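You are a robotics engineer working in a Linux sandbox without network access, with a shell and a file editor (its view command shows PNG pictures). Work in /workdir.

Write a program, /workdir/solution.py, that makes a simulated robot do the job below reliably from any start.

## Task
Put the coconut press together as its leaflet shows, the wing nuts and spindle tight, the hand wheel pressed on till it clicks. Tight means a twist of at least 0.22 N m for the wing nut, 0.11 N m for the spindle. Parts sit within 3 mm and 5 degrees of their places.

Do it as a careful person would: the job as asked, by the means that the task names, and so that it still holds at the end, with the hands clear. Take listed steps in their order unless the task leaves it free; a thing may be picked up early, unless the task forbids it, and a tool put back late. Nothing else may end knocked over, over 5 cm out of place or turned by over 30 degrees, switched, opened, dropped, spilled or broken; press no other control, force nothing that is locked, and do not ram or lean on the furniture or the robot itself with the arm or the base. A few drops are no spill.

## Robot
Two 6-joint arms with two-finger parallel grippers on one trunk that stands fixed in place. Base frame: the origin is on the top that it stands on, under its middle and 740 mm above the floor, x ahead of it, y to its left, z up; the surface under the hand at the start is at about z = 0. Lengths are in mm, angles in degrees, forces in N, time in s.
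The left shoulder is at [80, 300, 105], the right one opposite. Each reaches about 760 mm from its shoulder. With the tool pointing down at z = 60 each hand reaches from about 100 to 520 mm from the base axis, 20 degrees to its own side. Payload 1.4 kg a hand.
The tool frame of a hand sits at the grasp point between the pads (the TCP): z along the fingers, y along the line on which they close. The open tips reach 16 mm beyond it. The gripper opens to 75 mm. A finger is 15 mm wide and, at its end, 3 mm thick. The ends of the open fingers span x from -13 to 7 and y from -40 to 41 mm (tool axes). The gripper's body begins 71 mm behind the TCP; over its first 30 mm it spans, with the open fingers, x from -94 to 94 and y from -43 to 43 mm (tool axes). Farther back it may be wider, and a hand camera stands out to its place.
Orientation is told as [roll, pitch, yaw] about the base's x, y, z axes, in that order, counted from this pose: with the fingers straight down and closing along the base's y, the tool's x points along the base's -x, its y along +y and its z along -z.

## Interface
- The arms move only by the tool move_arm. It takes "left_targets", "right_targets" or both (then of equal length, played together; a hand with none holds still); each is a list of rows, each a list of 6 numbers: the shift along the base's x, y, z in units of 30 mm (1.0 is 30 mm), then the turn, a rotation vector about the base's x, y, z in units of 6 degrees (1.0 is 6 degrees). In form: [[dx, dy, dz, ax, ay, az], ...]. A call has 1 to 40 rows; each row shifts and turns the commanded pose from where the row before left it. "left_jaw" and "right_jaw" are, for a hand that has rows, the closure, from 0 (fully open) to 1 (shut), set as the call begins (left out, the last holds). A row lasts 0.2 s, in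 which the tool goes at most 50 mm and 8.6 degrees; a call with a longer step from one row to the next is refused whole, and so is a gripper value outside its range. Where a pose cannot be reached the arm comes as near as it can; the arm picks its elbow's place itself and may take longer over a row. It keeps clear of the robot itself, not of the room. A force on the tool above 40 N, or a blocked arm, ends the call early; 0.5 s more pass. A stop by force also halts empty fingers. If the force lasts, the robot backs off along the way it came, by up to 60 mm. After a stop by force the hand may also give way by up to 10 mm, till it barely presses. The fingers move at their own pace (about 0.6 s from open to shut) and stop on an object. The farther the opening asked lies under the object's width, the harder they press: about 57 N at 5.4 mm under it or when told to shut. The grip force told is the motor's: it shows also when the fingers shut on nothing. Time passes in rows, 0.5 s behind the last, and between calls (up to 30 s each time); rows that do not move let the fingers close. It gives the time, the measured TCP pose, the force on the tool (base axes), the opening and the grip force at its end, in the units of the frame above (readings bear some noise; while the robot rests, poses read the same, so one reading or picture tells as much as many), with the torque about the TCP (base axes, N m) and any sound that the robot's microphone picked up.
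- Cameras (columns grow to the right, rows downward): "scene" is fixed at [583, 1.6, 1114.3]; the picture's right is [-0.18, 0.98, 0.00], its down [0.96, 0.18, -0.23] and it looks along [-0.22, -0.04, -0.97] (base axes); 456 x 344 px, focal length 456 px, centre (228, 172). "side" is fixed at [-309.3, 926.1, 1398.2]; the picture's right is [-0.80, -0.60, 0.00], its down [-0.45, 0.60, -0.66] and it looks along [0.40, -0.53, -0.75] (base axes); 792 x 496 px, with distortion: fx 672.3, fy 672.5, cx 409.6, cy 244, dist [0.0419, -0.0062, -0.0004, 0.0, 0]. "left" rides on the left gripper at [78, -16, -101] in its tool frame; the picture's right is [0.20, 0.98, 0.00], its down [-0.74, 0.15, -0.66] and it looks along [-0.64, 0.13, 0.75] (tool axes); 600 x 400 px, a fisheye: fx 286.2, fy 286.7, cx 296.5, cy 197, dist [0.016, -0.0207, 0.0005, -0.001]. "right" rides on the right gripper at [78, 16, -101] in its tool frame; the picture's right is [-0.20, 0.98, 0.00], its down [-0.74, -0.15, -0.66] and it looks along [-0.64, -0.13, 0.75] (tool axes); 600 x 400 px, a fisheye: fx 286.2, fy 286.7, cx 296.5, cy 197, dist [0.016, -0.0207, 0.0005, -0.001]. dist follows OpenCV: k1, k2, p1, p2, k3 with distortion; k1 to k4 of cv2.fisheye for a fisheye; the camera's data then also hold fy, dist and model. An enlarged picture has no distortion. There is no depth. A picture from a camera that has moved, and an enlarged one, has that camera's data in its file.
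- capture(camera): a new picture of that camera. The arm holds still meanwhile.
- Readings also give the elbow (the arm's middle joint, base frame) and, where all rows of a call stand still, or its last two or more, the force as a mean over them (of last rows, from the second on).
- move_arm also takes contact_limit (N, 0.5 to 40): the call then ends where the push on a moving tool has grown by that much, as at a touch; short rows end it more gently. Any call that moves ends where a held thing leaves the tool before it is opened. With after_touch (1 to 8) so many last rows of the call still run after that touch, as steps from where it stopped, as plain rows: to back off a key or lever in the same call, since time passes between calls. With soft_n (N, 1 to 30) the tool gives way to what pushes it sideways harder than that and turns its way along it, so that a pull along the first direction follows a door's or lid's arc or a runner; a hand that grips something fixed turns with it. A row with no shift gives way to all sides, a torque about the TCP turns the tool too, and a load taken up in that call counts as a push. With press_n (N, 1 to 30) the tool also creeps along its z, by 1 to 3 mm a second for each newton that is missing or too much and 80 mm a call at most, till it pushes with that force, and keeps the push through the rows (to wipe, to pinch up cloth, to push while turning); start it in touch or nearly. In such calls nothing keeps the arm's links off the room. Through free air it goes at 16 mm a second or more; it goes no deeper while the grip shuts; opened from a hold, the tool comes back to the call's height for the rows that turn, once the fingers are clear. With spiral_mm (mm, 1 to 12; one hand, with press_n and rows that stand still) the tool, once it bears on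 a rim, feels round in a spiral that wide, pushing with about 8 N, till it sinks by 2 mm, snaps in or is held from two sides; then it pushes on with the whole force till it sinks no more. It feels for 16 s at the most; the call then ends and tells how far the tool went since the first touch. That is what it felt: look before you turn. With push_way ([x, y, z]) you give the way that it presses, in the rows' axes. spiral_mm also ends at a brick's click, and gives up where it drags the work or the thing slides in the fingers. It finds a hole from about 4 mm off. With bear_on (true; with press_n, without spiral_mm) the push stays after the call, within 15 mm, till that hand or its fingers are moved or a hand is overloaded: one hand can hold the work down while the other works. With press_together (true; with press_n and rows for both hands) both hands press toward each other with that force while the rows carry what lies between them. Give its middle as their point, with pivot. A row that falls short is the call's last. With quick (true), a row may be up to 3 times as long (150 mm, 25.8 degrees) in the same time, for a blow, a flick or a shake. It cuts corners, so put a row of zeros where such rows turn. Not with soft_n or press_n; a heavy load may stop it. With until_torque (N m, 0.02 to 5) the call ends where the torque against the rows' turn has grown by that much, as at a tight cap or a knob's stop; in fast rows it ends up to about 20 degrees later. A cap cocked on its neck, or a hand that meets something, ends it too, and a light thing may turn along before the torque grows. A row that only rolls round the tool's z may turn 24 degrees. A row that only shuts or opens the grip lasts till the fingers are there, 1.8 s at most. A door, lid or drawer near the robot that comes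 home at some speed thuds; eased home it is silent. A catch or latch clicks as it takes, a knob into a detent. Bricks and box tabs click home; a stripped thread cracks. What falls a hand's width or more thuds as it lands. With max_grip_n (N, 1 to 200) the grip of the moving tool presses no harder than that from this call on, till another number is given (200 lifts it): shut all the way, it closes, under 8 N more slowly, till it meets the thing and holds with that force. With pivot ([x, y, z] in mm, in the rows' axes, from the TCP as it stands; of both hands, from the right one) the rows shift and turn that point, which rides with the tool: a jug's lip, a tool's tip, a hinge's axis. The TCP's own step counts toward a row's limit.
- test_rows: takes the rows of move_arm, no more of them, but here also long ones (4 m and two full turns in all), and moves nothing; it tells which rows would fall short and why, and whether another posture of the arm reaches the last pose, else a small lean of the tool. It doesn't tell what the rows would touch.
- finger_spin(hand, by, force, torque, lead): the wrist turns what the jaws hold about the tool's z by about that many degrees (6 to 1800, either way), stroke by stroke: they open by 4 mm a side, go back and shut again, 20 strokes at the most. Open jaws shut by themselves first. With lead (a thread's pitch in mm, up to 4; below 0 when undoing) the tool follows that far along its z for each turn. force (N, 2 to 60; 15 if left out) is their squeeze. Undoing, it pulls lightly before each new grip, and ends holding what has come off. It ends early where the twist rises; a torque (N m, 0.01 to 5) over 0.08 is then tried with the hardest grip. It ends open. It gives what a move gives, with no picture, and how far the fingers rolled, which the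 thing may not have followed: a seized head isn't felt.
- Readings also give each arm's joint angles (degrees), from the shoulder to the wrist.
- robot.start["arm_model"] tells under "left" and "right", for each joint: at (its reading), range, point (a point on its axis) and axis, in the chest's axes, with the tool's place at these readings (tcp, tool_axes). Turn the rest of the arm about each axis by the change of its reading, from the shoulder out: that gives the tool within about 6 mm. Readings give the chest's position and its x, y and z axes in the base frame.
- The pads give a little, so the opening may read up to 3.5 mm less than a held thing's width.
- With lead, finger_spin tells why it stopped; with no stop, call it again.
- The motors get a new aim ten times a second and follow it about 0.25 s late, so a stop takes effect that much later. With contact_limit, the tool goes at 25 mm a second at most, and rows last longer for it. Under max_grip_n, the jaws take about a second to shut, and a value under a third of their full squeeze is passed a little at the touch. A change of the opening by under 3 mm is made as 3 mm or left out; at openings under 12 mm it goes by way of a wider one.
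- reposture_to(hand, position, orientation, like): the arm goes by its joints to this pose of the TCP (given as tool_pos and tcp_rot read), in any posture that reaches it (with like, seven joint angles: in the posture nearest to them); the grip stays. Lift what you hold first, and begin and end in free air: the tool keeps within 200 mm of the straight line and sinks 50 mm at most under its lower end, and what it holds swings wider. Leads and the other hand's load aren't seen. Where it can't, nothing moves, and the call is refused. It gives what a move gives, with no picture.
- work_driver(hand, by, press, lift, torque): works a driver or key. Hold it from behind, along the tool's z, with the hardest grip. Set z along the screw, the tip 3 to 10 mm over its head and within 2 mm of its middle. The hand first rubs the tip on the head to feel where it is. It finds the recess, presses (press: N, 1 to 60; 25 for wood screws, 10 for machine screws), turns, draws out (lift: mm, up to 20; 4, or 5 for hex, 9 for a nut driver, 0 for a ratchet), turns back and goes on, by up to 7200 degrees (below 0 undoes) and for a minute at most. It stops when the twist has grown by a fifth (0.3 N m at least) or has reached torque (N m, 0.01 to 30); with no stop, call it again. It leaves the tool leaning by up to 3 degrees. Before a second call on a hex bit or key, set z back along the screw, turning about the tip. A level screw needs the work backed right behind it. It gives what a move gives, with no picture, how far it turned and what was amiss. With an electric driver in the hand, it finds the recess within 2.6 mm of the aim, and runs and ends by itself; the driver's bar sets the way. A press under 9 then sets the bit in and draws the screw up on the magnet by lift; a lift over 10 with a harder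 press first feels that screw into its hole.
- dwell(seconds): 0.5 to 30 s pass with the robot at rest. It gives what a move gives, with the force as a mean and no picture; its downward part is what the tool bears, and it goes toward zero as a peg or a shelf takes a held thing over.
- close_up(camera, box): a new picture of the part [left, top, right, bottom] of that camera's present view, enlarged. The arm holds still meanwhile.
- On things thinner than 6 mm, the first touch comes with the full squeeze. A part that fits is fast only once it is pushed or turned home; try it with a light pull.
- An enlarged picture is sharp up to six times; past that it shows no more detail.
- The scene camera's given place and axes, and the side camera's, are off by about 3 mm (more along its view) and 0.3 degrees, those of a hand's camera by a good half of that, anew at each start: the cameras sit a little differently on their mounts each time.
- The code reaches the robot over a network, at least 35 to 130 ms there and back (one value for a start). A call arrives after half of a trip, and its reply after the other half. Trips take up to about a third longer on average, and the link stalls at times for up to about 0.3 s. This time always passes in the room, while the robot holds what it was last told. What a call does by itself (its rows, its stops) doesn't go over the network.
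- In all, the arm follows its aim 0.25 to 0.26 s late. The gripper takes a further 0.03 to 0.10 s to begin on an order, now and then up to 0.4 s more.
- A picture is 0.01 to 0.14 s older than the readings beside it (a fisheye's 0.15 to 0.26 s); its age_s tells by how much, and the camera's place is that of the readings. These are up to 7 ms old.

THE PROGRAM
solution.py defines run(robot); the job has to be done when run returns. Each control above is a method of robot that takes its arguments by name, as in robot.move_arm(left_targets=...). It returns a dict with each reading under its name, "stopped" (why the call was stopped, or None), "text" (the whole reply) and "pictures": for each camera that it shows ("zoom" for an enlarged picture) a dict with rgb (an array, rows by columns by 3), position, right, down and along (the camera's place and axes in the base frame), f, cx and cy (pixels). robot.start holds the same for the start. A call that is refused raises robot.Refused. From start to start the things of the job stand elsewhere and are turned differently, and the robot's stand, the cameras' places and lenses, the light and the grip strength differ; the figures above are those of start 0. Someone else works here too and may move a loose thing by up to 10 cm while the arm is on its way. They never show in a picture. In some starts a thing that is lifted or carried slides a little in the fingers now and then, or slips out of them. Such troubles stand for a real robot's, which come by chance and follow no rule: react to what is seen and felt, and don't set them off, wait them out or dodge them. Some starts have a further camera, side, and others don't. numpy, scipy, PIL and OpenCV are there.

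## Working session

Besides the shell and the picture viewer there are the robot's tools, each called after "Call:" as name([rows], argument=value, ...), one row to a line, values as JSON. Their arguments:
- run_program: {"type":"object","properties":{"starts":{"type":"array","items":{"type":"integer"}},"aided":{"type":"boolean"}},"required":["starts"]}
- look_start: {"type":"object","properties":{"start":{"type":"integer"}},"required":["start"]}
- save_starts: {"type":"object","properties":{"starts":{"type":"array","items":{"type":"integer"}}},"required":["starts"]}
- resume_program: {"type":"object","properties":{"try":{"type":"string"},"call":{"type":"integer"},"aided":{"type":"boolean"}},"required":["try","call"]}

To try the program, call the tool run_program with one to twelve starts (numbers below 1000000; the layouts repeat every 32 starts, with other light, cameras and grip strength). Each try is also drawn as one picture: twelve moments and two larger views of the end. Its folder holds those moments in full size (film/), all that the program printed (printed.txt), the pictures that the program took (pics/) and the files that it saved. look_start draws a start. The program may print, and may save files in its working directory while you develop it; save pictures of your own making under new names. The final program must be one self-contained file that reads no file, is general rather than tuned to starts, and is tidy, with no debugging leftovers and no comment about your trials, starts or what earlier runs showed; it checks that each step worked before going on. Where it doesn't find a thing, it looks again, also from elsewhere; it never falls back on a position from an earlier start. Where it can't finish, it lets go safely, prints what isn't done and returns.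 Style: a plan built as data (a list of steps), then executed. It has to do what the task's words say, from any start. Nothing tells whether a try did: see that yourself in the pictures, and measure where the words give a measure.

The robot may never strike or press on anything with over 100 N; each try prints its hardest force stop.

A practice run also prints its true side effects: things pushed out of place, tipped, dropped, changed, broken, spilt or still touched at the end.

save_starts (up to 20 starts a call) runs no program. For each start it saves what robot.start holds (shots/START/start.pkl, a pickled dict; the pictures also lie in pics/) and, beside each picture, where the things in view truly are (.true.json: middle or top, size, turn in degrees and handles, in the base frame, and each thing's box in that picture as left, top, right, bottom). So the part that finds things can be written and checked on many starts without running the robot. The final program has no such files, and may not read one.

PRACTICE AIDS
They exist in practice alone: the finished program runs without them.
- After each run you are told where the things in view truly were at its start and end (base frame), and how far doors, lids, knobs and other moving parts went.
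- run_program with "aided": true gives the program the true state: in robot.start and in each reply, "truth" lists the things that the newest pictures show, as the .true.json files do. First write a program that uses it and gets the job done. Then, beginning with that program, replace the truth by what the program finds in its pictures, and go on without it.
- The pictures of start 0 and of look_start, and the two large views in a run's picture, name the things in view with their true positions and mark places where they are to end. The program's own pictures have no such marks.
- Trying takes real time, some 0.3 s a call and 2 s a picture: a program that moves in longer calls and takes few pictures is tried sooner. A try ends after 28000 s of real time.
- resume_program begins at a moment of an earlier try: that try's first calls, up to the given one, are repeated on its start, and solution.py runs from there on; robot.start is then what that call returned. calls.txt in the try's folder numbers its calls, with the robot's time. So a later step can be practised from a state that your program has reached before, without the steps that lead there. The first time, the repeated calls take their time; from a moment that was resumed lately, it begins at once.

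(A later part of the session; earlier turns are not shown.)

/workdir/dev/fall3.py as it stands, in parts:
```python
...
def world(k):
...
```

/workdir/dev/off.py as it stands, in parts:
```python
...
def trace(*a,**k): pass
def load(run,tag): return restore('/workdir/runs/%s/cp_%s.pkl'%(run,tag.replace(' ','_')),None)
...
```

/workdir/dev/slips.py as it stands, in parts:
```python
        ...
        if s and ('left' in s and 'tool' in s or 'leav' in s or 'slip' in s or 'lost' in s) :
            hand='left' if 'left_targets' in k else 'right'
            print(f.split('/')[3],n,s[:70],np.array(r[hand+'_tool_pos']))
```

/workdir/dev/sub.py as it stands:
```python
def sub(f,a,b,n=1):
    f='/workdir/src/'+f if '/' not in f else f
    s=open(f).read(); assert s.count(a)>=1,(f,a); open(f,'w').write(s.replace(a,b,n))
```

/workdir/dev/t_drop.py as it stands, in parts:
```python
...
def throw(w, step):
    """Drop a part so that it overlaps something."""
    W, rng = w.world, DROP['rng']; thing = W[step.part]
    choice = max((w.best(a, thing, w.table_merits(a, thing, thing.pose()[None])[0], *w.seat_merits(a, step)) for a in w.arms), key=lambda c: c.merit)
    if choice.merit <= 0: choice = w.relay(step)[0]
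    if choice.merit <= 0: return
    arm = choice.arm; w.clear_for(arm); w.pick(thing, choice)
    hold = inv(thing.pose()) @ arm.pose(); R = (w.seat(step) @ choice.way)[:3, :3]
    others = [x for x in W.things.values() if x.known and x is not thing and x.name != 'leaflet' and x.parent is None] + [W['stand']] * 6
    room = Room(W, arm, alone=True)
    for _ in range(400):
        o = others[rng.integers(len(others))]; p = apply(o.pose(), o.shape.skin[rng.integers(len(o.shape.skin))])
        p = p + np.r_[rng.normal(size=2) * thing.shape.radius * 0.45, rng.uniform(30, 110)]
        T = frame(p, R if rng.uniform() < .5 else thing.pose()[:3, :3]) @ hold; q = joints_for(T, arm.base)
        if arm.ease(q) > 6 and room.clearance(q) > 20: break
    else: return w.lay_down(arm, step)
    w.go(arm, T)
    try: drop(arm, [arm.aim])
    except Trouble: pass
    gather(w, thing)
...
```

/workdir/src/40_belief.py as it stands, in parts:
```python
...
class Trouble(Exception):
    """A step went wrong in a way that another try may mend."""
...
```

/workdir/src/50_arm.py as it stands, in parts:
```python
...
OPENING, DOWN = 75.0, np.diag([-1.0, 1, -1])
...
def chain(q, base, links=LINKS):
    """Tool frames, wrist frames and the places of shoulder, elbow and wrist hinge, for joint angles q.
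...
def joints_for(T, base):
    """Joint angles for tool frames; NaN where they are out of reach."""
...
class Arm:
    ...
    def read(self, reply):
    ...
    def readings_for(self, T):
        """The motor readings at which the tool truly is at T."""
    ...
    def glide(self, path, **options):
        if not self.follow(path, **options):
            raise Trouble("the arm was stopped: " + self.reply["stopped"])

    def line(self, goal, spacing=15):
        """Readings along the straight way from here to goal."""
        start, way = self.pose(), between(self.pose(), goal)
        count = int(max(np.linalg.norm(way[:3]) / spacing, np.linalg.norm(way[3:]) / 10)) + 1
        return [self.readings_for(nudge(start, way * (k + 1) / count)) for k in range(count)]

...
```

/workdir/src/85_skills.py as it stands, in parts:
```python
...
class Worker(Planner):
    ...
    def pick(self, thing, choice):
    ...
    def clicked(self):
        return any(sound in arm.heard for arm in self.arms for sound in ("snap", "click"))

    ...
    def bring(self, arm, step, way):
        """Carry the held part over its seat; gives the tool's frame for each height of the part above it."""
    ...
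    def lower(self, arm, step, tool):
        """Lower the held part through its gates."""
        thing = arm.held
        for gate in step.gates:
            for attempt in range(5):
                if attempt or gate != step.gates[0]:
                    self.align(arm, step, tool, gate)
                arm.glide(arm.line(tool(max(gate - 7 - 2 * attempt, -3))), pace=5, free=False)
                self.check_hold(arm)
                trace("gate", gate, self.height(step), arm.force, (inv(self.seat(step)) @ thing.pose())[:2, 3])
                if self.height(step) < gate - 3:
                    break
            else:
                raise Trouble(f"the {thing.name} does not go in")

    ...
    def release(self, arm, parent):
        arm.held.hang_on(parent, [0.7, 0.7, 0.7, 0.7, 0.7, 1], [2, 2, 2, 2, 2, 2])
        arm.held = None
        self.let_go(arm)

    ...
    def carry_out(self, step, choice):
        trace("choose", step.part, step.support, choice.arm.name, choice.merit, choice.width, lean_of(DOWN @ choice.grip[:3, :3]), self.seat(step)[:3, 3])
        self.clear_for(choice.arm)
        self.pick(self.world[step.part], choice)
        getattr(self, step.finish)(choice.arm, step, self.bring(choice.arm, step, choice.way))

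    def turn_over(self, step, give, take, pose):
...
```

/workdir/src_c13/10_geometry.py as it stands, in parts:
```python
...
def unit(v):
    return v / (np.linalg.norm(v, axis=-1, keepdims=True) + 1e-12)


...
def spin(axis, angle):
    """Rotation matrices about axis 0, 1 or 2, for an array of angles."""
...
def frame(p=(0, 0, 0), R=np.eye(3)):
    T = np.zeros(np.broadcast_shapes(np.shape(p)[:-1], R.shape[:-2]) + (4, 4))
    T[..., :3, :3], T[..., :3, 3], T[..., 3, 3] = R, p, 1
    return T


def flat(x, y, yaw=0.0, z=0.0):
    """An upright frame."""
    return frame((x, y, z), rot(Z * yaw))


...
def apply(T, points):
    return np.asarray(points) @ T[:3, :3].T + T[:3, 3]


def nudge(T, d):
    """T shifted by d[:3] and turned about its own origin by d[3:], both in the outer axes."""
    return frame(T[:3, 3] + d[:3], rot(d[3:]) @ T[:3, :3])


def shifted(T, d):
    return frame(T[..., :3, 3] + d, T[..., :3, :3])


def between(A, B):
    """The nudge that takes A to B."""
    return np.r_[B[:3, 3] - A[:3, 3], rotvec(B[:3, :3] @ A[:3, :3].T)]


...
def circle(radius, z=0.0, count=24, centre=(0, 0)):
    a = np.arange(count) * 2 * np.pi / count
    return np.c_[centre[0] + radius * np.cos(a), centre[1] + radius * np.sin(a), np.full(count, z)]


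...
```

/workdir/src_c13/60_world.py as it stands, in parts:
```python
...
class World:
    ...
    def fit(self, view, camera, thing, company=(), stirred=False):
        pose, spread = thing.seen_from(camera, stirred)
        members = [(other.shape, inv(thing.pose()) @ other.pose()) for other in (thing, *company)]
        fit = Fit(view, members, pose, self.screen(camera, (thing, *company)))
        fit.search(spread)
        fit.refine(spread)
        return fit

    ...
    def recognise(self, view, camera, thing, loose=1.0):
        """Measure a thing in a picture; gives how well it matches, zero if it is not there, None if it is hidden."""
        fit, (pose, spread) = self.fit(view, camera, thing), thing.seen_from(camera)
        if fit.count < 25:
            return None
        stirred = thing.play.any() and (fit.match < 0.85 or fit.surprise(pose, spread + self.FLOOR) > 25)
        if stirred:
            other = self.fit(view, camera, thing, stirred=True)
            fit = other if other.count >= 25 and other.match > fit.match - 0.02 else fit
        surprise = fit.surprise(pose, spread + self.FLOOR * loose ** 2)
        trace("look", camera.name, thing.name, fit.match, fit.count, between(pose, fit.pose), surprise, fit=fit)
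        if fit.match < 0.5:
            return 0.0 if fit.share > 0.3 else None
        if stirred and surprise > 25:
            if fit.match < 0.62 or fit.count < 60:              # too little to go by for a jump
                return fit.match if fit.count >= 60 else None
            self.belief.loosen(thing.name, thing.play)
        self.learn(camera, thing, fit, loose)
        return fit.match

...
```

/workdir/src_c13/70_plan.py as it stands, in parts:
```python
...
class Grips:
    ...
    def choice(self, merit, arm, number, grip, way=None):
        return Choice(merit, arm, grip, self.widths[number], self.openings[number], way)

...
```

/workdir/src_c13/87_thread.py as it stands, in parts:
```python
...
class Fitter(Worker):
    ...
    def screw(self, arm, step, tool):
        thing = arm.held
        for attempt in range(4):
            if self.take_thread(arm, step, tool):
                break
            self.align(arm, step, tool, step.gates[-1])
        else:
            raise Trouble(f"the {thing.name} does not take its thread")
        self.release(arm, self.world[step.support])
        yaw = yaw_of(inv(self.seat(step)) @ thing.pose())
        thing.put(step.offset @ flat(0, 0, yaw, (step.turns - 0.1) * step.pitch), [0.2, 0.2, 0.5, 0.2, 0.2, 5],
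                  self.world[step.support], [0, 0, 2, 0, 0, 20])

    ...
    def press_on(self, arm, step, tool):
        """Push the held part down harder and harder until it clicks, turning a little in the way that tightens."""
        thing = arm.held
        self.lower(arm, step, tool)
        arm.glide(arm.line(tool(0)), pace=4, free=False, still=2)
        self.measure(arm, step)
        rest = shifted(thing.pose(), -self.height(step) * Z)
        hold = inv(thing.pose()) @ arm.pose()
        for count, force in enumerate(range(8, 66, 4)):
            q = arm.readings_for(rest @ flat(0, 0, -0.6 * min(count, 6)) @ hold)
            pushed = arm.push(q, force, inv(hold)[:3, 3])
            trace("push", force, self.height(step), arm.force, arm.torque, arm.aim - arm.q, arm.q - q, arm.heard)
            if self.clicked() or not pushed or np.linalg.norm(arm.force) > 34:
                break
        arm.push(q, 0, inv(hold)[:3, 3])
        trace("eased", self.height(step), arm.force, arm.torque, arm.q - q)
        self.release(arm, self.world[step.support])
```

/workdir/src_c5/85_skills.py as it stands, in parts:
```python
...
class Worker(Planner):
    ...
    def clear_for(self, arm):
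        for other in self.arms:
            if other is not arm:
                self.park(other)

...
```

```bash
cd /workdir; cat > dev/pushes.py <<'E'
exec(open('/workdir/dev/off.py').read())
import glob,re
rows=[]
for d in sorted(sum((glob.glob('/workdir/runs/%s_*'%r) for r in sys.argv[1:]),[])):
    M={m[0]:m for m in pickle.load(open(d+'/moves.pkl','rb'))}; arm=None; last=None
    for l in open(d+'/trace.txt'):
        w=l.split()
        if len(w)<4: continue
        if w[2]=='choose': arm=w[5] if w[3]=='wheel' else None; last=None
        if w[2]=='push':
            n=int(w[0]); r=M[n][3]; v=[np.array(x.split(),float) for x in re.findall(r'\[([^\]]*)\]',l)]
            base=np.array([60,300 if arm=='left' else -300,105.]); ro,pi,ya=r[arm+'_tcp_rot']; T=frame(r[arm+'_tool_pos'],spin(2,ya)@spin(1,pi)@spin(0,ro)@DOWN); q=joints_for(T,base)
            if r['stopped']:
                step=np.sum(M[n][2][arm+'_targets'],0); C=nudge(last,step*[30,30,30,6,6,6])
            else: C=chain(q+v[2],base)[0]
            last=C; e=between(T,C); a=joints_for(C,base)
            rows.append((d[-3:],int(w[3]),bool(r['stopped']),np.linalg.norm(e[:3]),np.linalg.norm(e[3:]),e[:3].round(),q.round(),(a-q).round(1),np.linalg.norm(v[0]),'snap' in l))
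pickle.dump(rows,open('/tmp/pushes.pkl','wb'))
print('blocked'); [print(r[0],r[1],'%.0f mm %.1f deg'%r[3:5],*r[5:8]) for r in rows if r[2]][:0]
ok=[r for r in rows if not r[2]]
print('largest ok by mm'); [print(r[0],r[1],'%.0f mm %.1f deg'%r[3:5],*r[5:8]) for r in sorted(ok,key=lambda r:-r[3])[:6]]
print('largest ok by deg'); [print(r[0],r[1],'%.0f mm %.1f deg'%r[3:5],*r[5:8]) for r in sorted(ok,key=lambda r:-r[4])[:6]]
print('snap'); [print(r[0],r[1],'%.0f mm %.1f deg'%r[3:5],r[6],r[7],'%.0f'%r[8]) for r in ok if r[9]]
E
python3 dev/pushes.py 035 036 040 | cut -c1-150
```

```text
blocked
187 16 121 mm 27.1 deg [-52.  51. -97.] [-39.  17.  69.  41.  15.  13.] [ 0.4  4.   4.1 19.2 -1.4  0.8]
187 16 122 mm 27.1 deg [-51.  49. -99.] [-38.  16.  71.  39.  16.  14.] [ 0.4  4.2  4.  19.  -1.4  0.7]
187 16 116 mm 25.8 deg [-49.  48. -93.] [-38.  17.  68.  42.  17.  14.] [ 0.3  3.6  4.5 17.7 -1.8  0.4]
187 16 116 mm 25.7 deg [-49.  47. -94.] [-38.  17.  69.  41.  16.  14.] [ 0.4  3.7  4.5 17.6 -1.3  0.4]
187 16 119 mm 26.4 deg [-50.  48. -98.] [-38.  16.  70.  40.  18.  14.] [ 0.3  3.8  4.6 18.  -1.6  0.3]
187 16 113 mm 25.2 deg [-49.  46. -91.] [-38.  18.  66.  43.  17.  16.] [ 0.3  3.5  4.5 17.2 -1.3  0. ]
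187 16 113 mm 25.8 deg [-49.  45. -92.] [-38.  18.  67.  43.  18.  15.] [ 0.3  4.1  3.4 18.2 -1.3 -0. ]
187 16 109 mm 25.5 deg [-47.  44. -88.] [-37.  18.  66.  44.  21.  18.] [ 0.2  4.2  3.  18.  -2.  -0.5]
187 20 116 mm 28.2 deg [-66. -45. -84.] [38. 16. 63. 57.  7. 10.] [ 0.4  4.3  5.1 18.9 -0.3  0.8]
largest ok by mm
166 32 125 mm 31.3 deg [-53. -63. -95.] [54. 14. 67. 60. 11. 11.] [ 0.1  6.9  5.9 18.6 -1.6  1.2]
187 28 123 mm 30.1 deg [-62. -45. -97.] [38. 16. 65. 58.  7. 11.] [ 0.2  6.9  4.9 18.4 -0.1  1.7]
166 28 118 mm 30.1 deg [-53. -62. -86.] [54. 14. 67. 60. 10. 11.] [ 0.4  6.1  5.1 18.9 -1.2  0.4]
168 28 118 mm 29.9 deg [-67. -46. -85.] [33. 19. 61. 63. -3. -0.] [ 0.3  6.1  5.8 17.9  2.   1.8]
187 24 117 mm 29.0 deg [-62. -44. -89.] [38. 16. 65. 57.  7. 11.] [ 0.4  6.1  4.3 18.7  0.2  1.2]
172 32 114 mm 30.8 deg [-42. -75. -74.] [68.  3. 79. 64. 18. 31.] [ 0.1  5.9  5.6 19.4 -3.5  1.2]
largest ok by deg
166 32 125 mm 31.3 deg [-53. -63. -95.] [54. 14. 67. 60. 11. 11.] [ 0.1  6.9  5.9 18.6 -1.6  1.2]
172 32 114 mm 30.8 deg [-42. -75. -74.] [68.  3. 79. 64. 18. 31.] [ 0.1  5.9  5.6 19.4 -3.5  1.2]
186 32 112 mm 30.4 deg [-64. -58. -71.] [55.  4. 79. 65. 19. 23.] [ 0.3  5.9  5.4 19.  -5.5  2.1]
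187 28 123 mm 30.1 deg [-62. -45. -97.] [38. 16. 65. 58.  7. 11.] [ 0.2  6.9  4.9 18.4 -0.1  1.7]
166 28 118 mm 30.1 deg [-53. -62. -86.] [54. 14. 67. 60. 10. 11.] [ 0.4  6.1  5.1 18.9 -1.2  0.4]
193 32 108 mm 29.9 deg [-86. -21. -62.] [ 23. -11.  93.  64.  15.  21.] [ 0.4  5.   5.2 19.7 -4.1  1.4]
snap
160 24 102 mm 26.7 deg [43. 12. 69. 65. 18. 21.] [ 0.4  4.9  4.9 17.1 -3.8  1.4] 14
161 28 100 mm 27.4 deg [ 24. -10.  92.  65.  18.  25.] [ 0.4  4.1  4.6 18.8 -4.5  1.6] 16
162 24 109 mm 28.5 deg [ 42.   9.  74.  62. -11. -13.] [ 0.1  4.3  5.3 18.3  3.5  1.6] 17
163 24 105 mm 27.8 deg [38. 14. 67. 65. 16. 25.] [ 0.2  5.2  4.4 18.3 -3.2  1.1] 13
164 24 81 mm 23.1 deg [28.  4. 75. 72. -2. -7.] [ 0.3  4.1  4.  15.   0.9  0.3] 17
165 28 113 mm 29.4 deg [58. 10. 72. 61. 12. 16.] [ 0.1  5.8  5.  18.9 -2.1  1.4] 16
166 32 125 mm 31.3 deg [54. 14. 67. 60. 11. 11.] [ 0.1  6.9  5.9 18.6 -1.6  1.2] 18
167 24 98 mm 26.4 deg [ 17. -23. 101.  63.  14.  18.] [ 0.2  3.1  4.2 19.  -2.3 -0.1] 15
168 28 118 mm 29.9 deg [33. 19. 61. 63. -3. -0.] [ 0.3  6.1  5.8 17.9  2.   1.8] 22
169 32 109 mm 28.9 deg [  8. -15.  97.  61.   9.  16.] [ 0.3  4.7  6.1 18.2 -1.2  1.1] 24
170 28 105 mm 28.1 deg [36. -6. 89. 64. 13. 13.] [ 0.3  4.1  5.5 18.6 -3.8  1.9] 20
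171 20 97 mm 24.9 deg [ 23. -13.  98.  55.  35.  36.] [ 0.3  3.2  4.1 17.4 -6.5  1.2] 15
172 32 114 mm 30.8 deg [68.  3. 79. 64. 18. 31.] [ 0.1  5.9  5.6 19.4 -3.5  1.2] 18
173 28 102 mm 27.4 deg [ 61. -20.  99.  65.  12.  16.] [ 0.5  3.5  5.1 19.  -2.2  1.8] 18
174 28 111 mm 28.5 deg [-38.   4.  80.  60.  -2.  -4.] [ 0.6  4.9  5.9 17.7  1.3  1.4] 22
175 24 108 mm 27.9 deg [50.  4. 79. 57. 10. 15.] [ 0.1  5.1  4.  19.  -1.   1. ] 15
176 24 109 mm 27.9 deg [54. 16. 65. 62.  7. 11.] [ 0.2  5.3  4.4 18.3 -0.7  1.3] 16
177 28 113 mm 29.2 deg [-34.  14.  69.  62.   2.   1.] [ 0.3  5.7  5.5 18.   0.6  1. ] 18
178 20 88 mm 22.6 deg [-30.  -4.  87.  60.  12.  14.] [ 0.4  3.3  4.  15.4 -1.8  1.1] 12
179 24 111 mm 28.3 deg [-37.   6.  78.  56.   1.   5.] [ 0.3  5.2  4.3 18.8  0.6  0.9] 16
180 32 89 mm 25.3 deg [42.  2. 77. 72. -1. -3.] [ 0.2  4.7  5.6 15.   0.6  1.7] 22
181 28 107 mm 27.8 deg [20. -7. 90. 60.  7.  8.] [ 0.2  4.2  5.5 18.2 -1.4  1.2] 20
182 28 103 mm 28.1 deg [ 45. -19.  98.  63.  14.  22.] [ 0.3  4.1  4.6 19.6 -2.   1.2] 16
183 28 108 mm 29.8 deg [56.  0. 82. 66. 22. 34.] [ 0.4  4.8  5.  19.5 -6.   0.6] 19
184 28 112 mm 29.8 deg [27. 11. 72. 64.  1. -4.] [ 0.4  5.4  5.7 18.7 -0.1  1.7] 21
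185 24 107 mm 27.8 deg [63.  9. 73. 60. 12. 15.] [ 0.1  5.   4.4 18.5 -2.3  1.1] 15
186 32 112 mm 30.4 deg [55.  4. 79. 65. 19. 23.] [ 0.3  5.9  5.4 19.  -5.5  2.1] 21
187 28 123 mm 30.1 deg [38. 16. 65. 58.  7. 11.] [ 0.2  6.9  4.9 18.4 -0.1  1.7] 16
188 28 100 mm 26.9 deg [ 38. -24. 102.  66.  -3.  -6.] [ 0.8  2.8  5.2 18.7  1.4  2.1] 20
189 24 106 mm 27.9 deg [41.  6. 77. 61. 10. 16.] [ 0.1  4.9  4.6 18.6 -1.4  1.3] 14
190 28 106 mm 28.0 deg [-30.  -1.  85.  60.  16.  22.] [ 0.4  4.9  4.8 18.5 -3.1  1.5] 16
191 24 95 mm 25.6 deg [-26.  -2.  83.  66.  19.  24.] [ 0.4  4.1  4.4 17.2 -4.5  1.6] 15
192 24 106 mm 27.6 deg [42. 11. 71. 64. 16. 19.] [ 0.3  5.   4.6 18.2 -3.3  1.9] 14
193 32 108 mm 29.9 deg [ 23. -11.  93.  64.  15.  21.] [ 0.4  5.   5.2 19.7 -4.1  1.4] 19
194 24 101 mm 27.0 deg [50. 11. 70. 65. 16. 21.] [ 0.   5.2  4.3 17.6 -3.8  1. ] 14
195 24 109 mm 28.1 deg [34. 11. 72. 60.  3.  8.] [ 0.3  5.2  4.4 18.5  0.5  1.3] 15
```

```bash
cd /workdir; python3 - <<'E'
import pickle,numpy as np
R=pickle.load(open('/tmp/pushes.pkl','rb')); out=[]
for a,b in zip(R,R[1:]):
    if b[1]==a[1]+4 and a[0]==b[0]: out.append((b[3],b[3]-a[3],b[2],b[0],b[1],b[7][3],b[7][3]-a[7][3],b[9]))
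ok=[o for o in out if not o[2]]
for lo in (80,90,95,100,105,110,115,120):
    s=[o for o in ok if lo<=o[0]<lo+(10 if lo==80 else 5 if lo<120 else 50)]
    print(lo,len(s),'steps',sorted([round(o[1]) for o in s])[-8:])
print([(round(o[0]),round(o[1])) for o in out if o[2]])
E
grep -h "was blocked" -B3 -A1 runs/036_start172/trace.txt | cut -c1-200; python3 - <<'E'
import pickle
M={m[0]:m for m in pickle.load(open('/workdir/runs/040_start187/moves.pkl','rb'))}
print(M[1184][3]['text'][:700])
E
```

```text
80 27 steps [21, 21, 23, 28, 29, 29, 29, 30]
90 13 steps [17, 18, 18, 18, 18, 18, 18, 23]
95 13 steps [13, 14, 15, 17, 18, 18, 19, 19]
100 15 steps [13, 14, 15, 16, 16, 19, 20, 20]
105 20 steps [14, 15, 15, 15, 16, 16, 16, 19]
110 9 steps [4, 4, 5, 7, 7, 8, 12, 15]
115 3 steps [6, 6, 7]
120 2 steps [6, 7]
[(121, 35), (122, 35), (116, 35), (116, 35), (119, 35), (113, 35), (113, 34), (109, 33), (116, 28)]
915 1432 CHECKPOINT wheel 915
915 1432 clutter [184.00 476.00 0.00] [504.00 668.00 90.00]
915 1432 choose wheel spindle right 1.63 48.50 30.00 [237.36 29.77 220.02]
916 1440 stopped stopped in row 34 (right hand): the arm was blocked (arm near the robot's body); the commanded pose is now the measured one
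916 1440 TROUBLE wheel the arm was stopped: stopped in row 34 (right hand): the arm was blocked (arm near the robot's body); the commanded pose is now the measured one glide:1159 < drive:1796 < go:179
922 1451 around right block 0.89 0.79 123 [0.82 -1.15 0.23 0.03 0.06 0.05] ov0757
time: 1855.4
left_tool_pos: [430.8, -38.8, 259.9]
left_tcp_rot: [3.2, -54.6, -60.9]
left_force: [0.7, -2.1, 2.4]
left_mean force: [-0.4, -1.25, 7.26]
left_ft_torque: [0.17, 0.13, 0.04]
left_finger_gap: 52.1
left_grip_force: 56.8
left_joint angles: [38.7, 17.0, 0.0, 68.5, 41.3, 75.1, -13.1]
left_elbow: [136.0, 238.9, 357.0]
right_tool_pos: [367.5, -302.2, 425.3]
right_tcp_rot: [173.8, -61.5, -175.1]
right_force: [1.0, 0.5, 0.7]
right_mean force: [1.46, 1.25, 1.74]
right_ft_torque: [0.01, 0.0, 0.02]
right_finger_gap: 45.4
right_grip_force: 0.1
right_joint angles: [0.5, -45.9, 0.0, 135.7, -28.1, 92.3, 2.1]
right_elbow: [-110.1, -301.1, 289.0]
left joints allow a turn about the tool's z of: [100
```

```bash
cd /workdir; echo 184; grep -n "TROUBLE cylinder" -B22 runs/040_start184/trace.txt | grep -E "gate|down|TROUBLE|relative|choose" | cut -c1-170; grep -E "choose cylinder|placed cylinder" runs/040_start184/trace.txt | cut -c1-150; echo 188; grep "TROUBLE spindle" -B5 -A4 runs/040_start188/trace.txt | cut -c1-170; echo 190; grep -E "choose wheel|gate 11" runs/040_start190/trace.txt | cut -c1-120; grep "CHECKPOINT wheel" runs/040_start187/trace.txt runs/040_start190/trace.txt
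```

```text
184
563-341 353 relative cylinder [0.47 0.56 12.78] 0.81 sd [0.12 0.13 0.24 0.09 0.08 2.18]
567-343 355 gate 9 3.32 [-0.10 -0.10 1.30] [-1.79 0.11]
568-344 358 down -2.50 2.43 [5.63 -7.88 1.42] [0.13 -1.00]
569-345 360 down -4.93 1.31 [-0.19 -0.77 3.71] [1.75 1.16]
570-346 361 down -6.24 1.24 [0.40 -1.17 5.61] [1.89 1.36]
571-347 363 down -7.48 1.22 [0.12 -1.91 7.11] [2.20 1.28]
580-351 363 relative cylinder [2.41 1.71 5.17] 4.69 sd [0.25 0.16 0.59 0.25 0.26 3.65]
581:351 363 TROUBLE cylinder the cylinder does not go down set_down:2413 < carry_out:2437 < take_to_seat:2488 < attempt:2754 < trouble_with:2727
287 304 choose cylinder pan left 2.93 3 50.00 [422.21 -111.04 56.37]
366 384 placed cylinder [0.96 0.95 0.98] [-2.07 0.11 -0.67] 0.34 in stand [-70.62 -267.85 -0.60]
369 390 choose cylinder pan right 3.12 3 40.00 [422.11 -110.96 56.34]
437 451 placed cylinder [0.94 0.91 0.94] [-0.41 0.29 -0.29] 0.05 in stand [-0.37 0.27 55.89]
188
899 1272 gripped spindle 26.50 49.00
901 1274 look right spindle 0.74 198 [-0.39 -1.86 2.52 -1.30 2.38 0.93] 4.32 ov0783
901 1274 hold spindle 26.50 49.60 [0.31 -0.12 0.88 -0.07 -0.30 -0.98]
904 1285 around right stand 1.00 0.05 73 [-0.16 0.39 0.86 -0.06 0.06 -0.09] ov0784
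905 1285 look right spindle 0.49 206 [-0.04 0.39 -0.21 -0.84 0.12 0.05] 12.36 ov0785
905 1285 TROUBLE spindle the spindle is not in the hand as it was check_hold:2332 < measure:2338 < bring:2381 < carry_out:2437 < take_to_seat:2475 < attempt:2754
909 1291 look right spindle 0.60 199 [0.40 1.39 5.36 2.07 -0.68 -0.27] 256.44 ov0786
913 1300 around right beaker 0.80 0.81 225 [0.06 -0.13 -0.44 0.19 -0.03 0.04] ov0787
913 1300 around right pan 0.68 0.35 181 [0.34 0.31 -0.25 -0.04 -0.07 -0.02] ov0788
913 1300 around right stand 0.79 0.12 352 [-0.23 0.08 0.22 -0.14 -0.07 0.10] ov0789
190
1008 1601 choose wheel spindle right 2.25 48.50 50.00 [355.71 92.36 219.26]
1046 1638 gate 11 8.95 [1.80 7.40 5.90] [-0.45 0.92]
1062 1649 gate 11 9.71 [4.50 7.00 7.00] [-0.98 0.52]
1075 1657 gate 11 10.35 [4.60 4.90 7.50] [0.35 -0.01]
1082 1662 gate 11 10.09 [4.00 6.00 8.00] [0.56 0.09]
1094 1669 gate 11 8.60 [4.20 5.50 7.30] [-0.55 1.30]
1115 1701 choose wheel spindle left 3.12 48.50 40.00 [355.89 92.42 219.18]
1147 1740 gate 11 3.46 [4.60 -4.70 5.20] [-0.34 0.43]
runs/040_start187/trace.txt:1123 1796 CHECKPOINT wheel 1123
runs/040_start190/trace.txt:1008 1601 CHECKPOINT wheel 1008
```

```bash
cd /workdir; cat > /tmp/e2.py <<'E'
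exec(open('/workdir/dev/sub.py').read())
sub('87_thread.py','''        for count, force in enumerate(range(8, 66, 4)):
            q = arm.readings_for(rest @ flat(0, 0, -0.6 * min(count, 6)) @ hold)
''','''        for force in np.arange(6, 65, 1.5):
            q = arm.readings_for(rest @ flat(0, 0, -min(force - 6, 24) / 7) @ hold)
''')
sub('87_thread.py','''        self.release(arm, self.world[step.support])
''','''        self.release(arm, self.world[step.support])
''')
s=open('/workdir/src/87_thread.py').read().rstrip('\n')
s+='''
        if not self.clicked():
            raise Trouble(f"the {thing.name} does not click")
'''
open('/workdir/src/87_thread.py','w').write(s)
sub('85_skills.py','''        """Lower the held part through its gates."""''','''        """Lower the held part through its gates; where it catches, lean on it more and feel round for the way in."""''')
sub('85_skills.py','''                arm.glide(arm.line(tool(max(gate - 7 - 2 * attempt, -3))), pace=5, free=False)
''','''                low, ring = tool(max(gate - 7, -3) - 3 * attempt), [*circle(3, 0, 6), 0 * Z] if attempt else []
                arm.glide(arm.line(low) + [arm.readings_for(shifted(low, aside)) for aside in ring], pace=5, free=False)
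''')
sub('85_skills.py','''        self.clear_for(choice.arm)
        self.pick(self.world[step.part], choice)
        getattr(self, step.finish)(choice.arm, step, self.bring(choice.arm, step, choice.way))
''','''        arm = choice.arm
        self.clear_for(arm)
        self.pick(self.world[step.part], choice)
        tool = self.bring(arm, step, choice.way)
        arm.barred.append(tool(0))
        getattr(self, step.finish)(arm, step, tool)
        arm.barred.pop()
''')
sub('60_world.py','''        if fit.match < 0.5:
            return 0.0 if fit.share > 0.3 else None
''','''        if fit.match < (0.4 if isinstance(thing.parent, Arm) and surprise < 25 else 0.5):
            return 0.0 if fit.share > 0.3 else None
''')
E
python3 /tmp/e2.py; sed -n 83,86p src/10_geometry.py; dev/mk.sh dev/t_plan.py "RESUME=('040_start187','wheel')"
```

```text
def circle(radius, z=0.0, count=24, centre=(0, 0)):
    a = np.arange(count) * 2 * np.pi / count
    return np.c_[centre[0] + radius * np.cos(a), centre[1] + radius * np.sin(a), np.full(count, z)]
```

Call:
resume_program(try="040_start187", call=1123)

```text
start 187: the program ran to its end; ended at 2467 s after 524 calls; force stops 0; side effects: none; picture: runs/041_start187/film.png
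truly, at the start (base frame, mm): press stand middle [413.0, -36.0, 91.0], turned -90.0 degrees; drip pan middle [317.0, 171.0, 10.0], turned -90.0 degrees; sieve disc middle [227.0, 320.0, 11.0], turned 157.0 degrees; pulp bag middle [385.0, 296.0, 33.0], turned -92.0 degrees; press cylinder middle [562.0, 283.0, 44.0], turned 15.0 degrees; piston middle [166.0, -130.0, 23.0], turned 14.0 degrees; crossbar middle [594.0, -368.0, 11.0], turned -4.0 degrees; enamel beaker middle [427.0, -237.0, 19.0], turned -168.0 degrees; wing nut middle [396.0, -412.0, 12.0], turned 99.0 degrees; wing nut middle [436.0, -332.0, 12.0], turned 124.0 degrees; spindle middle [199.0, -461.0, 12.0], turned -109.0 degrees; hand wheel middle [191.0, -250.0, 13.0], turned 38.0 degrees; spindle block middle [310.0, -360.0, 14.0], turned 90.0 degrees; cross divider middle [340.0, 466.0, 35.0], turned 0.0 degrees; locking peg middle [510.0, 475.0, 46.0], turned 90.0 degrees; end wall middle [340.0, 508.0, 35.0], turned 0.0 degrees
truly, at the end (base frame, mm): press stand middle [413.0, -36.0, 91.0], turned -90.0 degrees; drip pan middle [423.0, -36.0, 62.0], turned -90.0 degrees; sieve disc middle [440.0, -36.0, 67.0], turned 157.0 degrees; pulp bag middle [439.0, -36.0, 94.0], turned -156.0 degrees; press cylinder middle [439.0, -37.0, 100.0], turned 38.0 degrees; piston middle [439.0, -36.0, 130.0], turned 44.0 degrees; crossbar middle [439.0, -36.0, 167.0], turned 89.0 degrees; enamel beaker middle [336.0, -35.0, 27.0], turned 73.0 degrees; wing nut middle [440.0, 54.0, 180.0], turned -136.0 degrees; wing nut middle [439.0, -126.0, 180.0], turned -151.0 degrees; spindle middle [439.0, -36.0, 193.0], turned -135.0 degrees; hand wheel middle [439.0, -36.0, 233.0], turned 89.0 degrees;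 cross divider middle [340.0, 550.0, 35.0], turned 0.0 degrees; end wall middle [340.0, 508.0, 35.0], turned 0.0 degrees; cross divider middle [340.0, 466.0, 35.0], turned 0.0 degrees; cross divider middle [340.0, 592.0, 35.0], turned 0.0 degrees
truly, parts that move: floor fan vanes turns from 0 (shut) to 180 (open) degrees: 0 at the start, 0 to 0 on the way, 0 at the end
wheel: the wheel does not click
wheel: the wheel does not click
wheel: the wheel does not click
wheel: the wheel does not click
wheel: the wheel does not click
wheel: the wheel does not click
wheel: the wheel does not click
wheel: the wheel does not click
{'move_arm': (270, 842), 'capture': (26, 28), 'close_up': (219, 239), 'test_rows': (9, 2)} real 3743 cpu 39 sim 2467.0
```

```bash
cd /workdir; python3 dev/pushes.py 041 | cut -c1-130; grep -E "gate 11" runs/041_start187/trace.txt | awk '{printf "%s ", $5}'; echo; grep -E " push |stopped" runs/041_start187/trace.txt | head -9 | cut -c1-175
```

```text
8.36 1.57 3.57 5.36 7.89 6.20 2.82 8.15 2.15 2.52 7.85 
1180 1851 push 6.00 0.53 [4.54 -4.19 8.64] [0.13 0.13 0.05] [0.05 0.81 2.35 6.02 -0.82 0.31] [0.09 0.31 -0.92 1.26 0.05 -0.10] 
1181 1853 push 7.50 -0.54 [4.49 -4.25 8.97] [0.05 0.08 0.05] [0.12 1.39 2.45 8.08 -0.91 0.43] [0.02 0.16 -0.62 1.06 -0.11 -0.24] 
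1182 1855 push 9.00 -1.11 [4.95 -5.94 10.79] [0.12 0.08 0.14] [0.17 1.70 2.87 9.64 -1.11 0.44] [-0.04 0.26 -0.64 1.39 -0.17 -0.27] 
1183 1856 push 10.50 -2.50 [5.71 -5.84 12.46] [0.09 0.09 0.13] [0.40 2.33 2.94 11.55 -0.98 0.63] [-0.27 0.05 -0.32 1.32 -0.57 -0.47] 
1184 1858 push 12.00 -2.86 [0.48 -2.44 7.23] [-0.09 -0.10 0.10] [0.25 2.66 3.29 13.38 -1.40 0.54] [-0.12 0.14 -0.28 1.37 -0.40 -0.40] 
1185 1860 push 13.50 -3.29 [2.74 -4.12 10.60] [-0.02 0.02 0.05] [0.45 3.17 3.57 15.24 -1.38 0.79] [-0.31 0.06 -0.16 1.35 -0.71 -0.67] 
1186 1861 push 15.00 -3.68 [4.96 -6.02 14.26] [0.01 0.10 0.06] [0.54 3.65 3.86 17.09 -1.44 0.76] [-0.40 0.00 -0.06 1.34 -0.93 -0.66] 
1187 1863 stopped stopped in row 5 (left hand): the arm was blocked; the commanded pose is now the measured one
1187 1863 push 16.50 0.56 [1.50 -3.78 11.63] [0.21 0.12 0.06] [0.00 0.00 0.00 0.00 0.00 0.00] [-0.40 -0.15 -0.30 0.46 -1.25 -0.64] Traceback (most recent call last):
  File "/workdir/dev/pushes.py", line 17, in <module>
    rows.append((d[-3:],int(w[3]),bool(r['stopped']),np.linalg.norm(e[:3]),np.linalg.norm(e[3:]),e[:3].round(),q.round(),(a-q).round(1),np.linalg.norm(v[0]),'snap' in l))
                        ~~~^^^^^^
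ValueError: invalid literal for int() with base 10: '6.00'
```

```bash
cd /workdir; sed -i 's/rows.append((d\[-3:\],int(w\[3\])/rows.append((d[-3:],float(w[3])/; s/,np.linalg.norm(v\[0\]),.snap. in l))/,np.linalg.norm(v[0]),"snap" in l,v[0],v[1]))/' dev/pushes.py; python3 dev/pushes.py 041 | sed -n '1,9p;/^snap/,$p' | cut -c1-120; python3 dev/pushes.py 032 035 036 040 041 > /dev/null; python3 - <<'E'
exec(open('/workdir/dev/off.py').read())
R=pickle.load(open('/tmp/pushes.pkl','rb'))
# candidate measures: blocked against not blocked
def wrist(r,back):
    T=chain(r[6],np.zeros(3))[0]; C=chain(r[6]+r[7],np.zeros(3))[0]; return np.linalg.norm(apply(T,back)-apply(C,back))
F={'mm':lambda r:r[3],'deg':lambda r:r[4],'z':lambda r:-r[5][2],'pitch':lambda r:r[7][3],'norm':lambda r:np.linalg.norm(r[7]),'sum':lambda r:np.abs(r[7]).sum(),'force':lambda r:r[8],'Fz':lambda r:r[10][2],'mm/F':lambda r:r[3]/r[1],'cmdF':lambda r:r[1]}
for k,f in F.items():
    b=sorted(f(r) for r in R if r[2]); o=sorted(f(r) for r in R if not r[2]); print('%-6s blocked %.1f..%.1f | ok top %s'%(k,b[0],b[-1],np.round(o[-5:],1)))
print('ok, >108 mm:'); [print(r[0],r[1],'%.0f'%r[3],r[7],'F',r[10],r[9]) for r in R if not r[2] and r[3]>108][:0]
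E
```

```text
blocked
187 16.5 126 mm 27.9 deg [ -53.   52. -101.] [-38.  16.  69.  41.  15.  13.] [ 0.5  4.2  4.5 19.4 -1.4  0.7]
187 18.0 111 mm 26.8 deg [-56. -34. -89.] [45. 12. 72. 50. 33. 33.] [ 0.2  4.8  3.6 18.2 -5.3  0.7]
187 15.0 105 mm 24.5 deg [-53. -36. -84.] [42.  8. 78. 44. 20. 19.] [ 0.4  4.   3.3 17.5 -2.   1.1]
187 18.0 128 mm 28.0 deg [ -61.  -43. -104.] [38.  4. 85. 36.  6.  5.] [ 0.5  4.3  5.1 18.7  0.4  1.6]
187 15.0 116 mm 25.8 deg [-50.  47. -94.] [-42.  16.  69.  41.   1.   1.] [ 0.4  3.9  3.8 18.2  0.9  1. ]
187 19.5 130 mm 28.9 deg [ -62.  -43. -106.] [33.  5. 83. 37. -9. -7.] [ 0.6  4.5  5.3 18.8  2.8  1.5]
187 16.5 125 mm 27.8 deg [ -52.   49. -102.] [-47.  15.  72.  39. -14. -10.] [ 0.5  4.2  4.4 18.8  3.3  1.1]
187 16.5 126 mm 27.9 deg [ -48.   44. -107.] [-52.  13.  79.  30. -32. -20.] [ 0.3  3.6  5.1 18.4  5.   0.6]
snap
187 22.5 127 mm 29.6 deg [-55.  21.  68.  43. -43. -35.] [ 0.2  5.2  5.1 17.9  8.3  0.5] 19
mm     blocked 105.2..129.9 | ok top [121.6 123.3 124.8 125.1 126.5]
deg    blocked 24.5..28.9 | ok top [30.2 30.4 30.8 31.3 31.7]
z      blocked 84.0..107.0 | ok top [ 95.  97.  99. 104. 108.]
pitch  blocked 17.2..19.4 | ok top [19.4 19.5 19.5 19.6 19.7]
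norm   blocked 18.2..20.4 | ok top [21.4 21.4 21.4 21.6 21.6]
sum    blocked 26.8..33.5 | ok top [36.2 36.3 36.4 37.2 38.2]
force  blocked 7.2..13.1 | ok top [21.7 21.9 22.2 22.3 23.9]
Fz     blocked 6.6..13.0 | ok top [21.6 21.6 21.6 21.8 23.7]
mm/F   blocked 5.8..7.7 | ok top [7.5 7.5 7.5 7.6 7.6]
cmdF   blocked 15.0..20.0 | ok top [32. 32. 32. 32. 32.]
ok, >108 mm:
t69 24.0 109 [ 0.3  5.3  4.6 18.5 -1.5  1.1] F [ 0.8  -1.59 13.43] False
t69 28.0 113 [ 0.3  5.6  5.2 18.7 -1.6  1.6] F [ 1.31 -1.43 16.13] True
t70 24.0 111 [ 0.1  5.5  4.2 18.8 -1.3  0.9] F [ 1.18 -0.44 14.15] False
t70 28.0 115 [ 0.1  6.3  4.4 18.7 -1.2  0.9] F [ 0.69 -2.21 16.41] False
t70 32.0 125 [-0.2  7.2  5.2 19.5 -1.9  1.4] F [ 1.39 -0.4  21.01] True
t72 24.0 109 [ 0.2  4.9  5.4 17.5  4.5  1.8] F [ 4.43  2.09 17.9 ] True
t80 24.0 110 [ 0.4  5.3  4.8 18.   1.7  1.1] F [ 1.88  1.44 15.57] False
t80 28.0 118 [ 0.2  6.2  5.4 18.5  1.4  1.5] F [ 1.12 -0.13 18.96] True
t88 28.0 111 [ 0.4  5.2  6.  18.  -0.3  2. ] F [ 4.59  0.21 21.8 ] True
162 24.0 109 [ 0.1  4.3  5.3 18.3  3.5  1.6] F [ 2.47  1.61 16.3 ] True
165 28.0 113 [ 0.1  5.8  5.  18.9 -2.1  1.4] F [ 0.17 -1.   15.71] True
166 24.0 112 [ 0.4  5.5  4.5 18.5 -1.1  0.6] F [ 1.44 -0.49 14.72] False
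166 28.0 118 [ 0.4  6.1  5.1 18.9 -1.2  0.4] F [-0.22 -2.18 15.12] False
166 32.0 125 [ 0.1  6.9  5.9 18.6 -1.6  1.2] F [-1.43 -3.77 17.56] True
168 24.0 111 [ 0.3  5.2  4.9 18.4  1.9  1.5] F [ 3.33  1.63 16.89] False
168 28.0 118 [ 0.3  6.1  5.8 17.9  2.   1.8] F [ 3.31  1.35 21.62] True
169 32.0 109 [ 0.3  4.7  6.1 18.2 -1.2  1.1] F [ 2.95 -1.03 23.73] True
172 32.0 114 [ 0.1  5.9  5.6 19.4 -3.5  1.2] F [ 0.8  -0.65 17.52] True
174 28.0 111 [ 0.6  4.9  5.9 17.7  1.3  1.4] F [ 1.84 -4.69 21.6 ] True
176 24.0 109 [ 0.2  5.3  4.4 18.3 -0.7  1.3] F [ 2.83  1.53 15.95] True
177 24.0 109 [ 0.4  5.   5.  18.4  0.8  0.6] F [ 0.58 -2.47 15.33] False
177 28.0 113 [ 0.3  5.7  5.5 18.   0.6  1. ] F [ 0.04 -2.41 18.24] True
179 24.0 111 [ 0.3  5.2  4.3 18.8  0.6  0.9] F [ 1.58 -2.17 15.96] True
183 28.0 108 [ 0.4  4.8  5.  19.5 -6.   0.6] F [ 3.94  1.74 18.91] True
184 28.0 112 [ 0.4  5.4  5.7 18.7 -0.1  1.7] F [ 4.35  0.64 20.48] True
186 32.0 112 [ 0.3  5.9  5.4 19.  -5.5  2.1] F [ 1.95 -0.2  20.66] True
187 20.0 110 [ 0.3  4.9  3.9 18.6  0.2  1.5] F [ 1.79 -0.07 10.58] False
187 24.0 117 [ 0.4  6.1  4.3 18.7  0.2  1.2] F [ 1.5  -0.6  13.84] False
187 28.0 123 [ 0.2  6.9  4.9 18.4 -0.1  1.7] F [-1.61 -2.23 15.7 ] True
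195 24.0 109 [ 0.3  5.2  4.4 18.5  0.5  1.3] F [ 1.66  0.   14.75] True
187 15.0 110 [ 0.5  3.6  3.9 17.1 -1.4  0.8] F [ 4.96 -6.02 14.26] False
187 15.0 112 [ 0.4  3.1  4.3 17.3  0.9  1.4] F [ 6.16  2.79 12.35] False
187 16.5 117 [ 0.3  3.5  4.5 17.9  0.8  1.3] F [ 5.05  1.37 13.01] False
187 15.0 108 [ 0.4  3.2  3.8 17.4  2.4  1.1] F [ 5.08  2.5  11.17] False
187 16.5 116 [ 0.4  3.6  4.1 18.3  2.7  1.2] F [ 4.75  2.97 12.03] False
187 18.0 119 [ 0.4  4.   4.5 18.   2.9  1.3] F [ 4.12  2.19 12.97] False
187 15.0 112 [ 0.4  3.8  3.7 17.5  2.3  1.1] F [ 5.5  -7.28 15.24] False
187 15.0 111 [ 0.3  3.1  4.2 17.1  4.   0.8] F [ 2.49 -4.11 12.59] False
187 18.0 108 [ 0.   4.   4.2 16.2  7.4  0.5] F [ 4.66 -5.74 16.31] False
187 19.5 117 [ 0.   4.2  4.9 17.3  8.1  0.8] F [ 4.31 -4.62 15.9 ] False
187 21.0 122 [ 0.   4.9  4.7 17.8  8.1  0.7] F [ 3.58 -4.51 17.2 ] False
187 22.5 127 [ 0.2  5.2  5.1 17.9  8.3  0.5] F [ 2.58 -4.81 18.06] True
```

```bash
cd /workdir; python3 - <<'E'
exec(open('/workdir/dev/off.py').read())
R=pickle.load(open('/tmp/pushes.pkl','rb')); O=[]
for a,b in zip(R,R[1:]):
    if b[1]>a[1] and a[0]==b[0] and not a[2]:
        T0,T1=(chain(r[6],np.zeros(3))[0] for r in (a,b)); O.append((b,a))
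import glob,re
rows=[]
for d in sorted(sum((glob.glob('/workdir/runs/%s_*'%r) for r in '032 035 036 040 041'.split()),[])):
    M={m[0]:m for m in pickle.load(open(d+'/moves.pkl','rb'))}
    for l in open(d+'/trace.txt'):
        w=l.split()
        if len(w)>3 and w[2]=='push' and float(w[3])>9:
            n=int(w[0]); k=M[n][2]; arm='left' if 'left_targets' in k else 'right'; r,p=M[n][3],M[n-1][3]
            s=np.sum(k[arm+'_targets'],0)*[30,30,30,6,6,6]; m=np.subtract(r[arm+'_tool_pos'],p[arm+'_tool_pos'])
            rows.append((bool(r['stopped']),np.linalg.norm(s[:3]),np.linalg.norm(m),m@unit(s[:3]),np.linalg.norm(s[3:]),len(k[arm+'_targets'])))
D=[r for r in R if r[1]>9]; assert len(D)==len(rows)
for lo,hi in ((60,85),(85,100),(100,108),(108,140)):
    s=[x for x,r in zip(rows,D) if lo<=r[3]<hi and not x[0]]
    print(lo,hi,len(s),'moved',np.percentile([x[2] for x in s],[0,10,50]).round(2),'along',np.percentile([x[3] for x in s],[0,10,50]).round(2),'ratio',np.percentile([x[3]/x[1] for x in s],[0,10,50]).round(3))
print('blocked: step mm/deg',[(round(x[1]),round(x[4],1)) for x in rows if x[0]])
print('ok >105: step',[(round(x[1]),round(x[4],1)) for x,r in zip(rows,D) if not x[0] and r[3]>105])
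# lead of the aim's pitch as the robot has it, and its sum with the others
print('blocked prev lead',[round(a[7][3],1) for b,a in O if b[2]])
print('blocked aim-q(prev)',[round((b[6]+b[7]-a[6])[3],1) for b,a in O if b[2]])
print('ok aim-q(prev) top',sorted([round((b[6]+b[7]-a[6])[3],1) for b,a in O if not b[2]])[-12:])
E
```

```text
60 85 80 moved [0.47 0.83 1.31] along [0.32 0.67 1.11] ratio [0.02 0.04 0.06]
85 100 65 moved [0.32 0.64 1.26] along [0.25 0.5  0.89] ratio [0.03 0.04 0.05]
100 108 35 moved [0.54 1.26 1.94] along [0.45 0.54 1.54] ratio [0.03 0.04 0.11]
108 140 42 moved [0.46 0.81 1.73] along [0.4  0.5  1.39] ratio [0.03 0.05 0.12]
blocked: step mm/deg [(30, np.float64(7.1)), (31, np.float64(7.2)), (30, np.float64(7.1)), (30, np.float64(7.0)), (31, np.float64(7.2)), (30, np.float64(7.1)), (29, np.float64(6.9)), (29, np.float64(6.9)), (23, np.float64(6.1)), (9, np.float64(2.2)), (9, np.float64(2.3)), (10, np.float64(2.5)), (5, np.float64(0.7)), (12, np.float64(2.7)), (5, np.float64(0.8)), (6, np.float64(1.3)), (8, np.float64(1.7))]
ok >105: step [(13, np.float64(3.7)), (9, np.float64(2.3)), (11, np.float64(2.6)), (10, np.float64(1.7)), (11, np.float64(2.6)), (19, np.float64(5.2)), (14, np.float64(3.8)), (10, np.float64(2.3)), (13, np.float64(3.7)), (18, np.float64(5.0)), (19, np.float64(5.3)), (17, np.float64(5.0)), (13, np.float64(3.8)), (9, np.float64(2.3)), (11, np.float64(2.6)), (10, np.float64(2.4)), (10, np.float64(1.7)), (16, np.float64(4.6)), (10, np.float64(1.5)), (7, np.float64(2.2)), (17, np.float64(5.1)), (8, np.float64(1.4)), (8, np.float64(2.3)), (18, np.float64(5.1)), (8, np.float64(1.3)), (10, np.float64(2.5)), (13, np.float64(3.7)), (18, np.float64(5.1)), (9, np.float64(1.3)), (10, np.float64(2.6)), (7, np.float64(1.2)), (12, np.float64(3.8)),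 (13, np.float64(3.8)), (15, np.float64(4.4)), (12, np.float64(3.8)), (7, np.float64(1.5)), (21, np.float64(5.5)), (11, np.float64(2.1)), (11, np.float64(1.7)), (15, np.float64(4.4)), (8, np.float64(1.4)), (17, np.float64(4.9)), (7, np.float64(2.1)), (13, np.float64(3.8)), (11, np.float64(2.7)), (12, np.float64(2.8)), (6, np.float64(1.4)), (11, np.float64(2.7)), (8, np.float64(1.8)), (4, np.float64(0.6)), (12, np.float64(2.8)), (12, np.float64(2.8)), (10, np.float64(2.5)), (10, np.float64(2.5)), (7, np.float64(1.2)), (6, np.float64(0.9))]
blocked prev lead [np.float64(13.7), np.float64(13.5), np.float64(12.7), np.float64(11.8), np.float64(12.1), np.float64(12.7), np.float64(12.7), np.float64(12.6), np.float64(14.3), np.float64(17.1), np.float64(16.2), np.float64(15.1), np.float64(17.9), np.float64(15.5), np.float64(18.0), np.float64(17.5), np.float64(17.1)]
blocked aim-q(prev) [np.float64(18.2), np.float64(18.0), np.float64(17.7), np.float64(16.6), np.float64(18.0), np.float64(17.2), np.float64(18.2), np.float64(17.0), np.float64(17.9), np.float64(19.4), np.float64(18.2), np.float64(17.5), np.float64(17.7), np.float64(17.2), np.float64(17.8), np.float64(17.8), np.float64(18.4)]
ok aim-q(prev) top [np.float64(19.3), np.float64(19.4), np.float64(19.4), np.float64(19.4), np.float64(19.5), np.float64(19.5), np.float64(19.5), np.float64(19.5), np.float64(19.6), np.float64(19.6), np.float64(19.7), np.float64(19.9)]
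```

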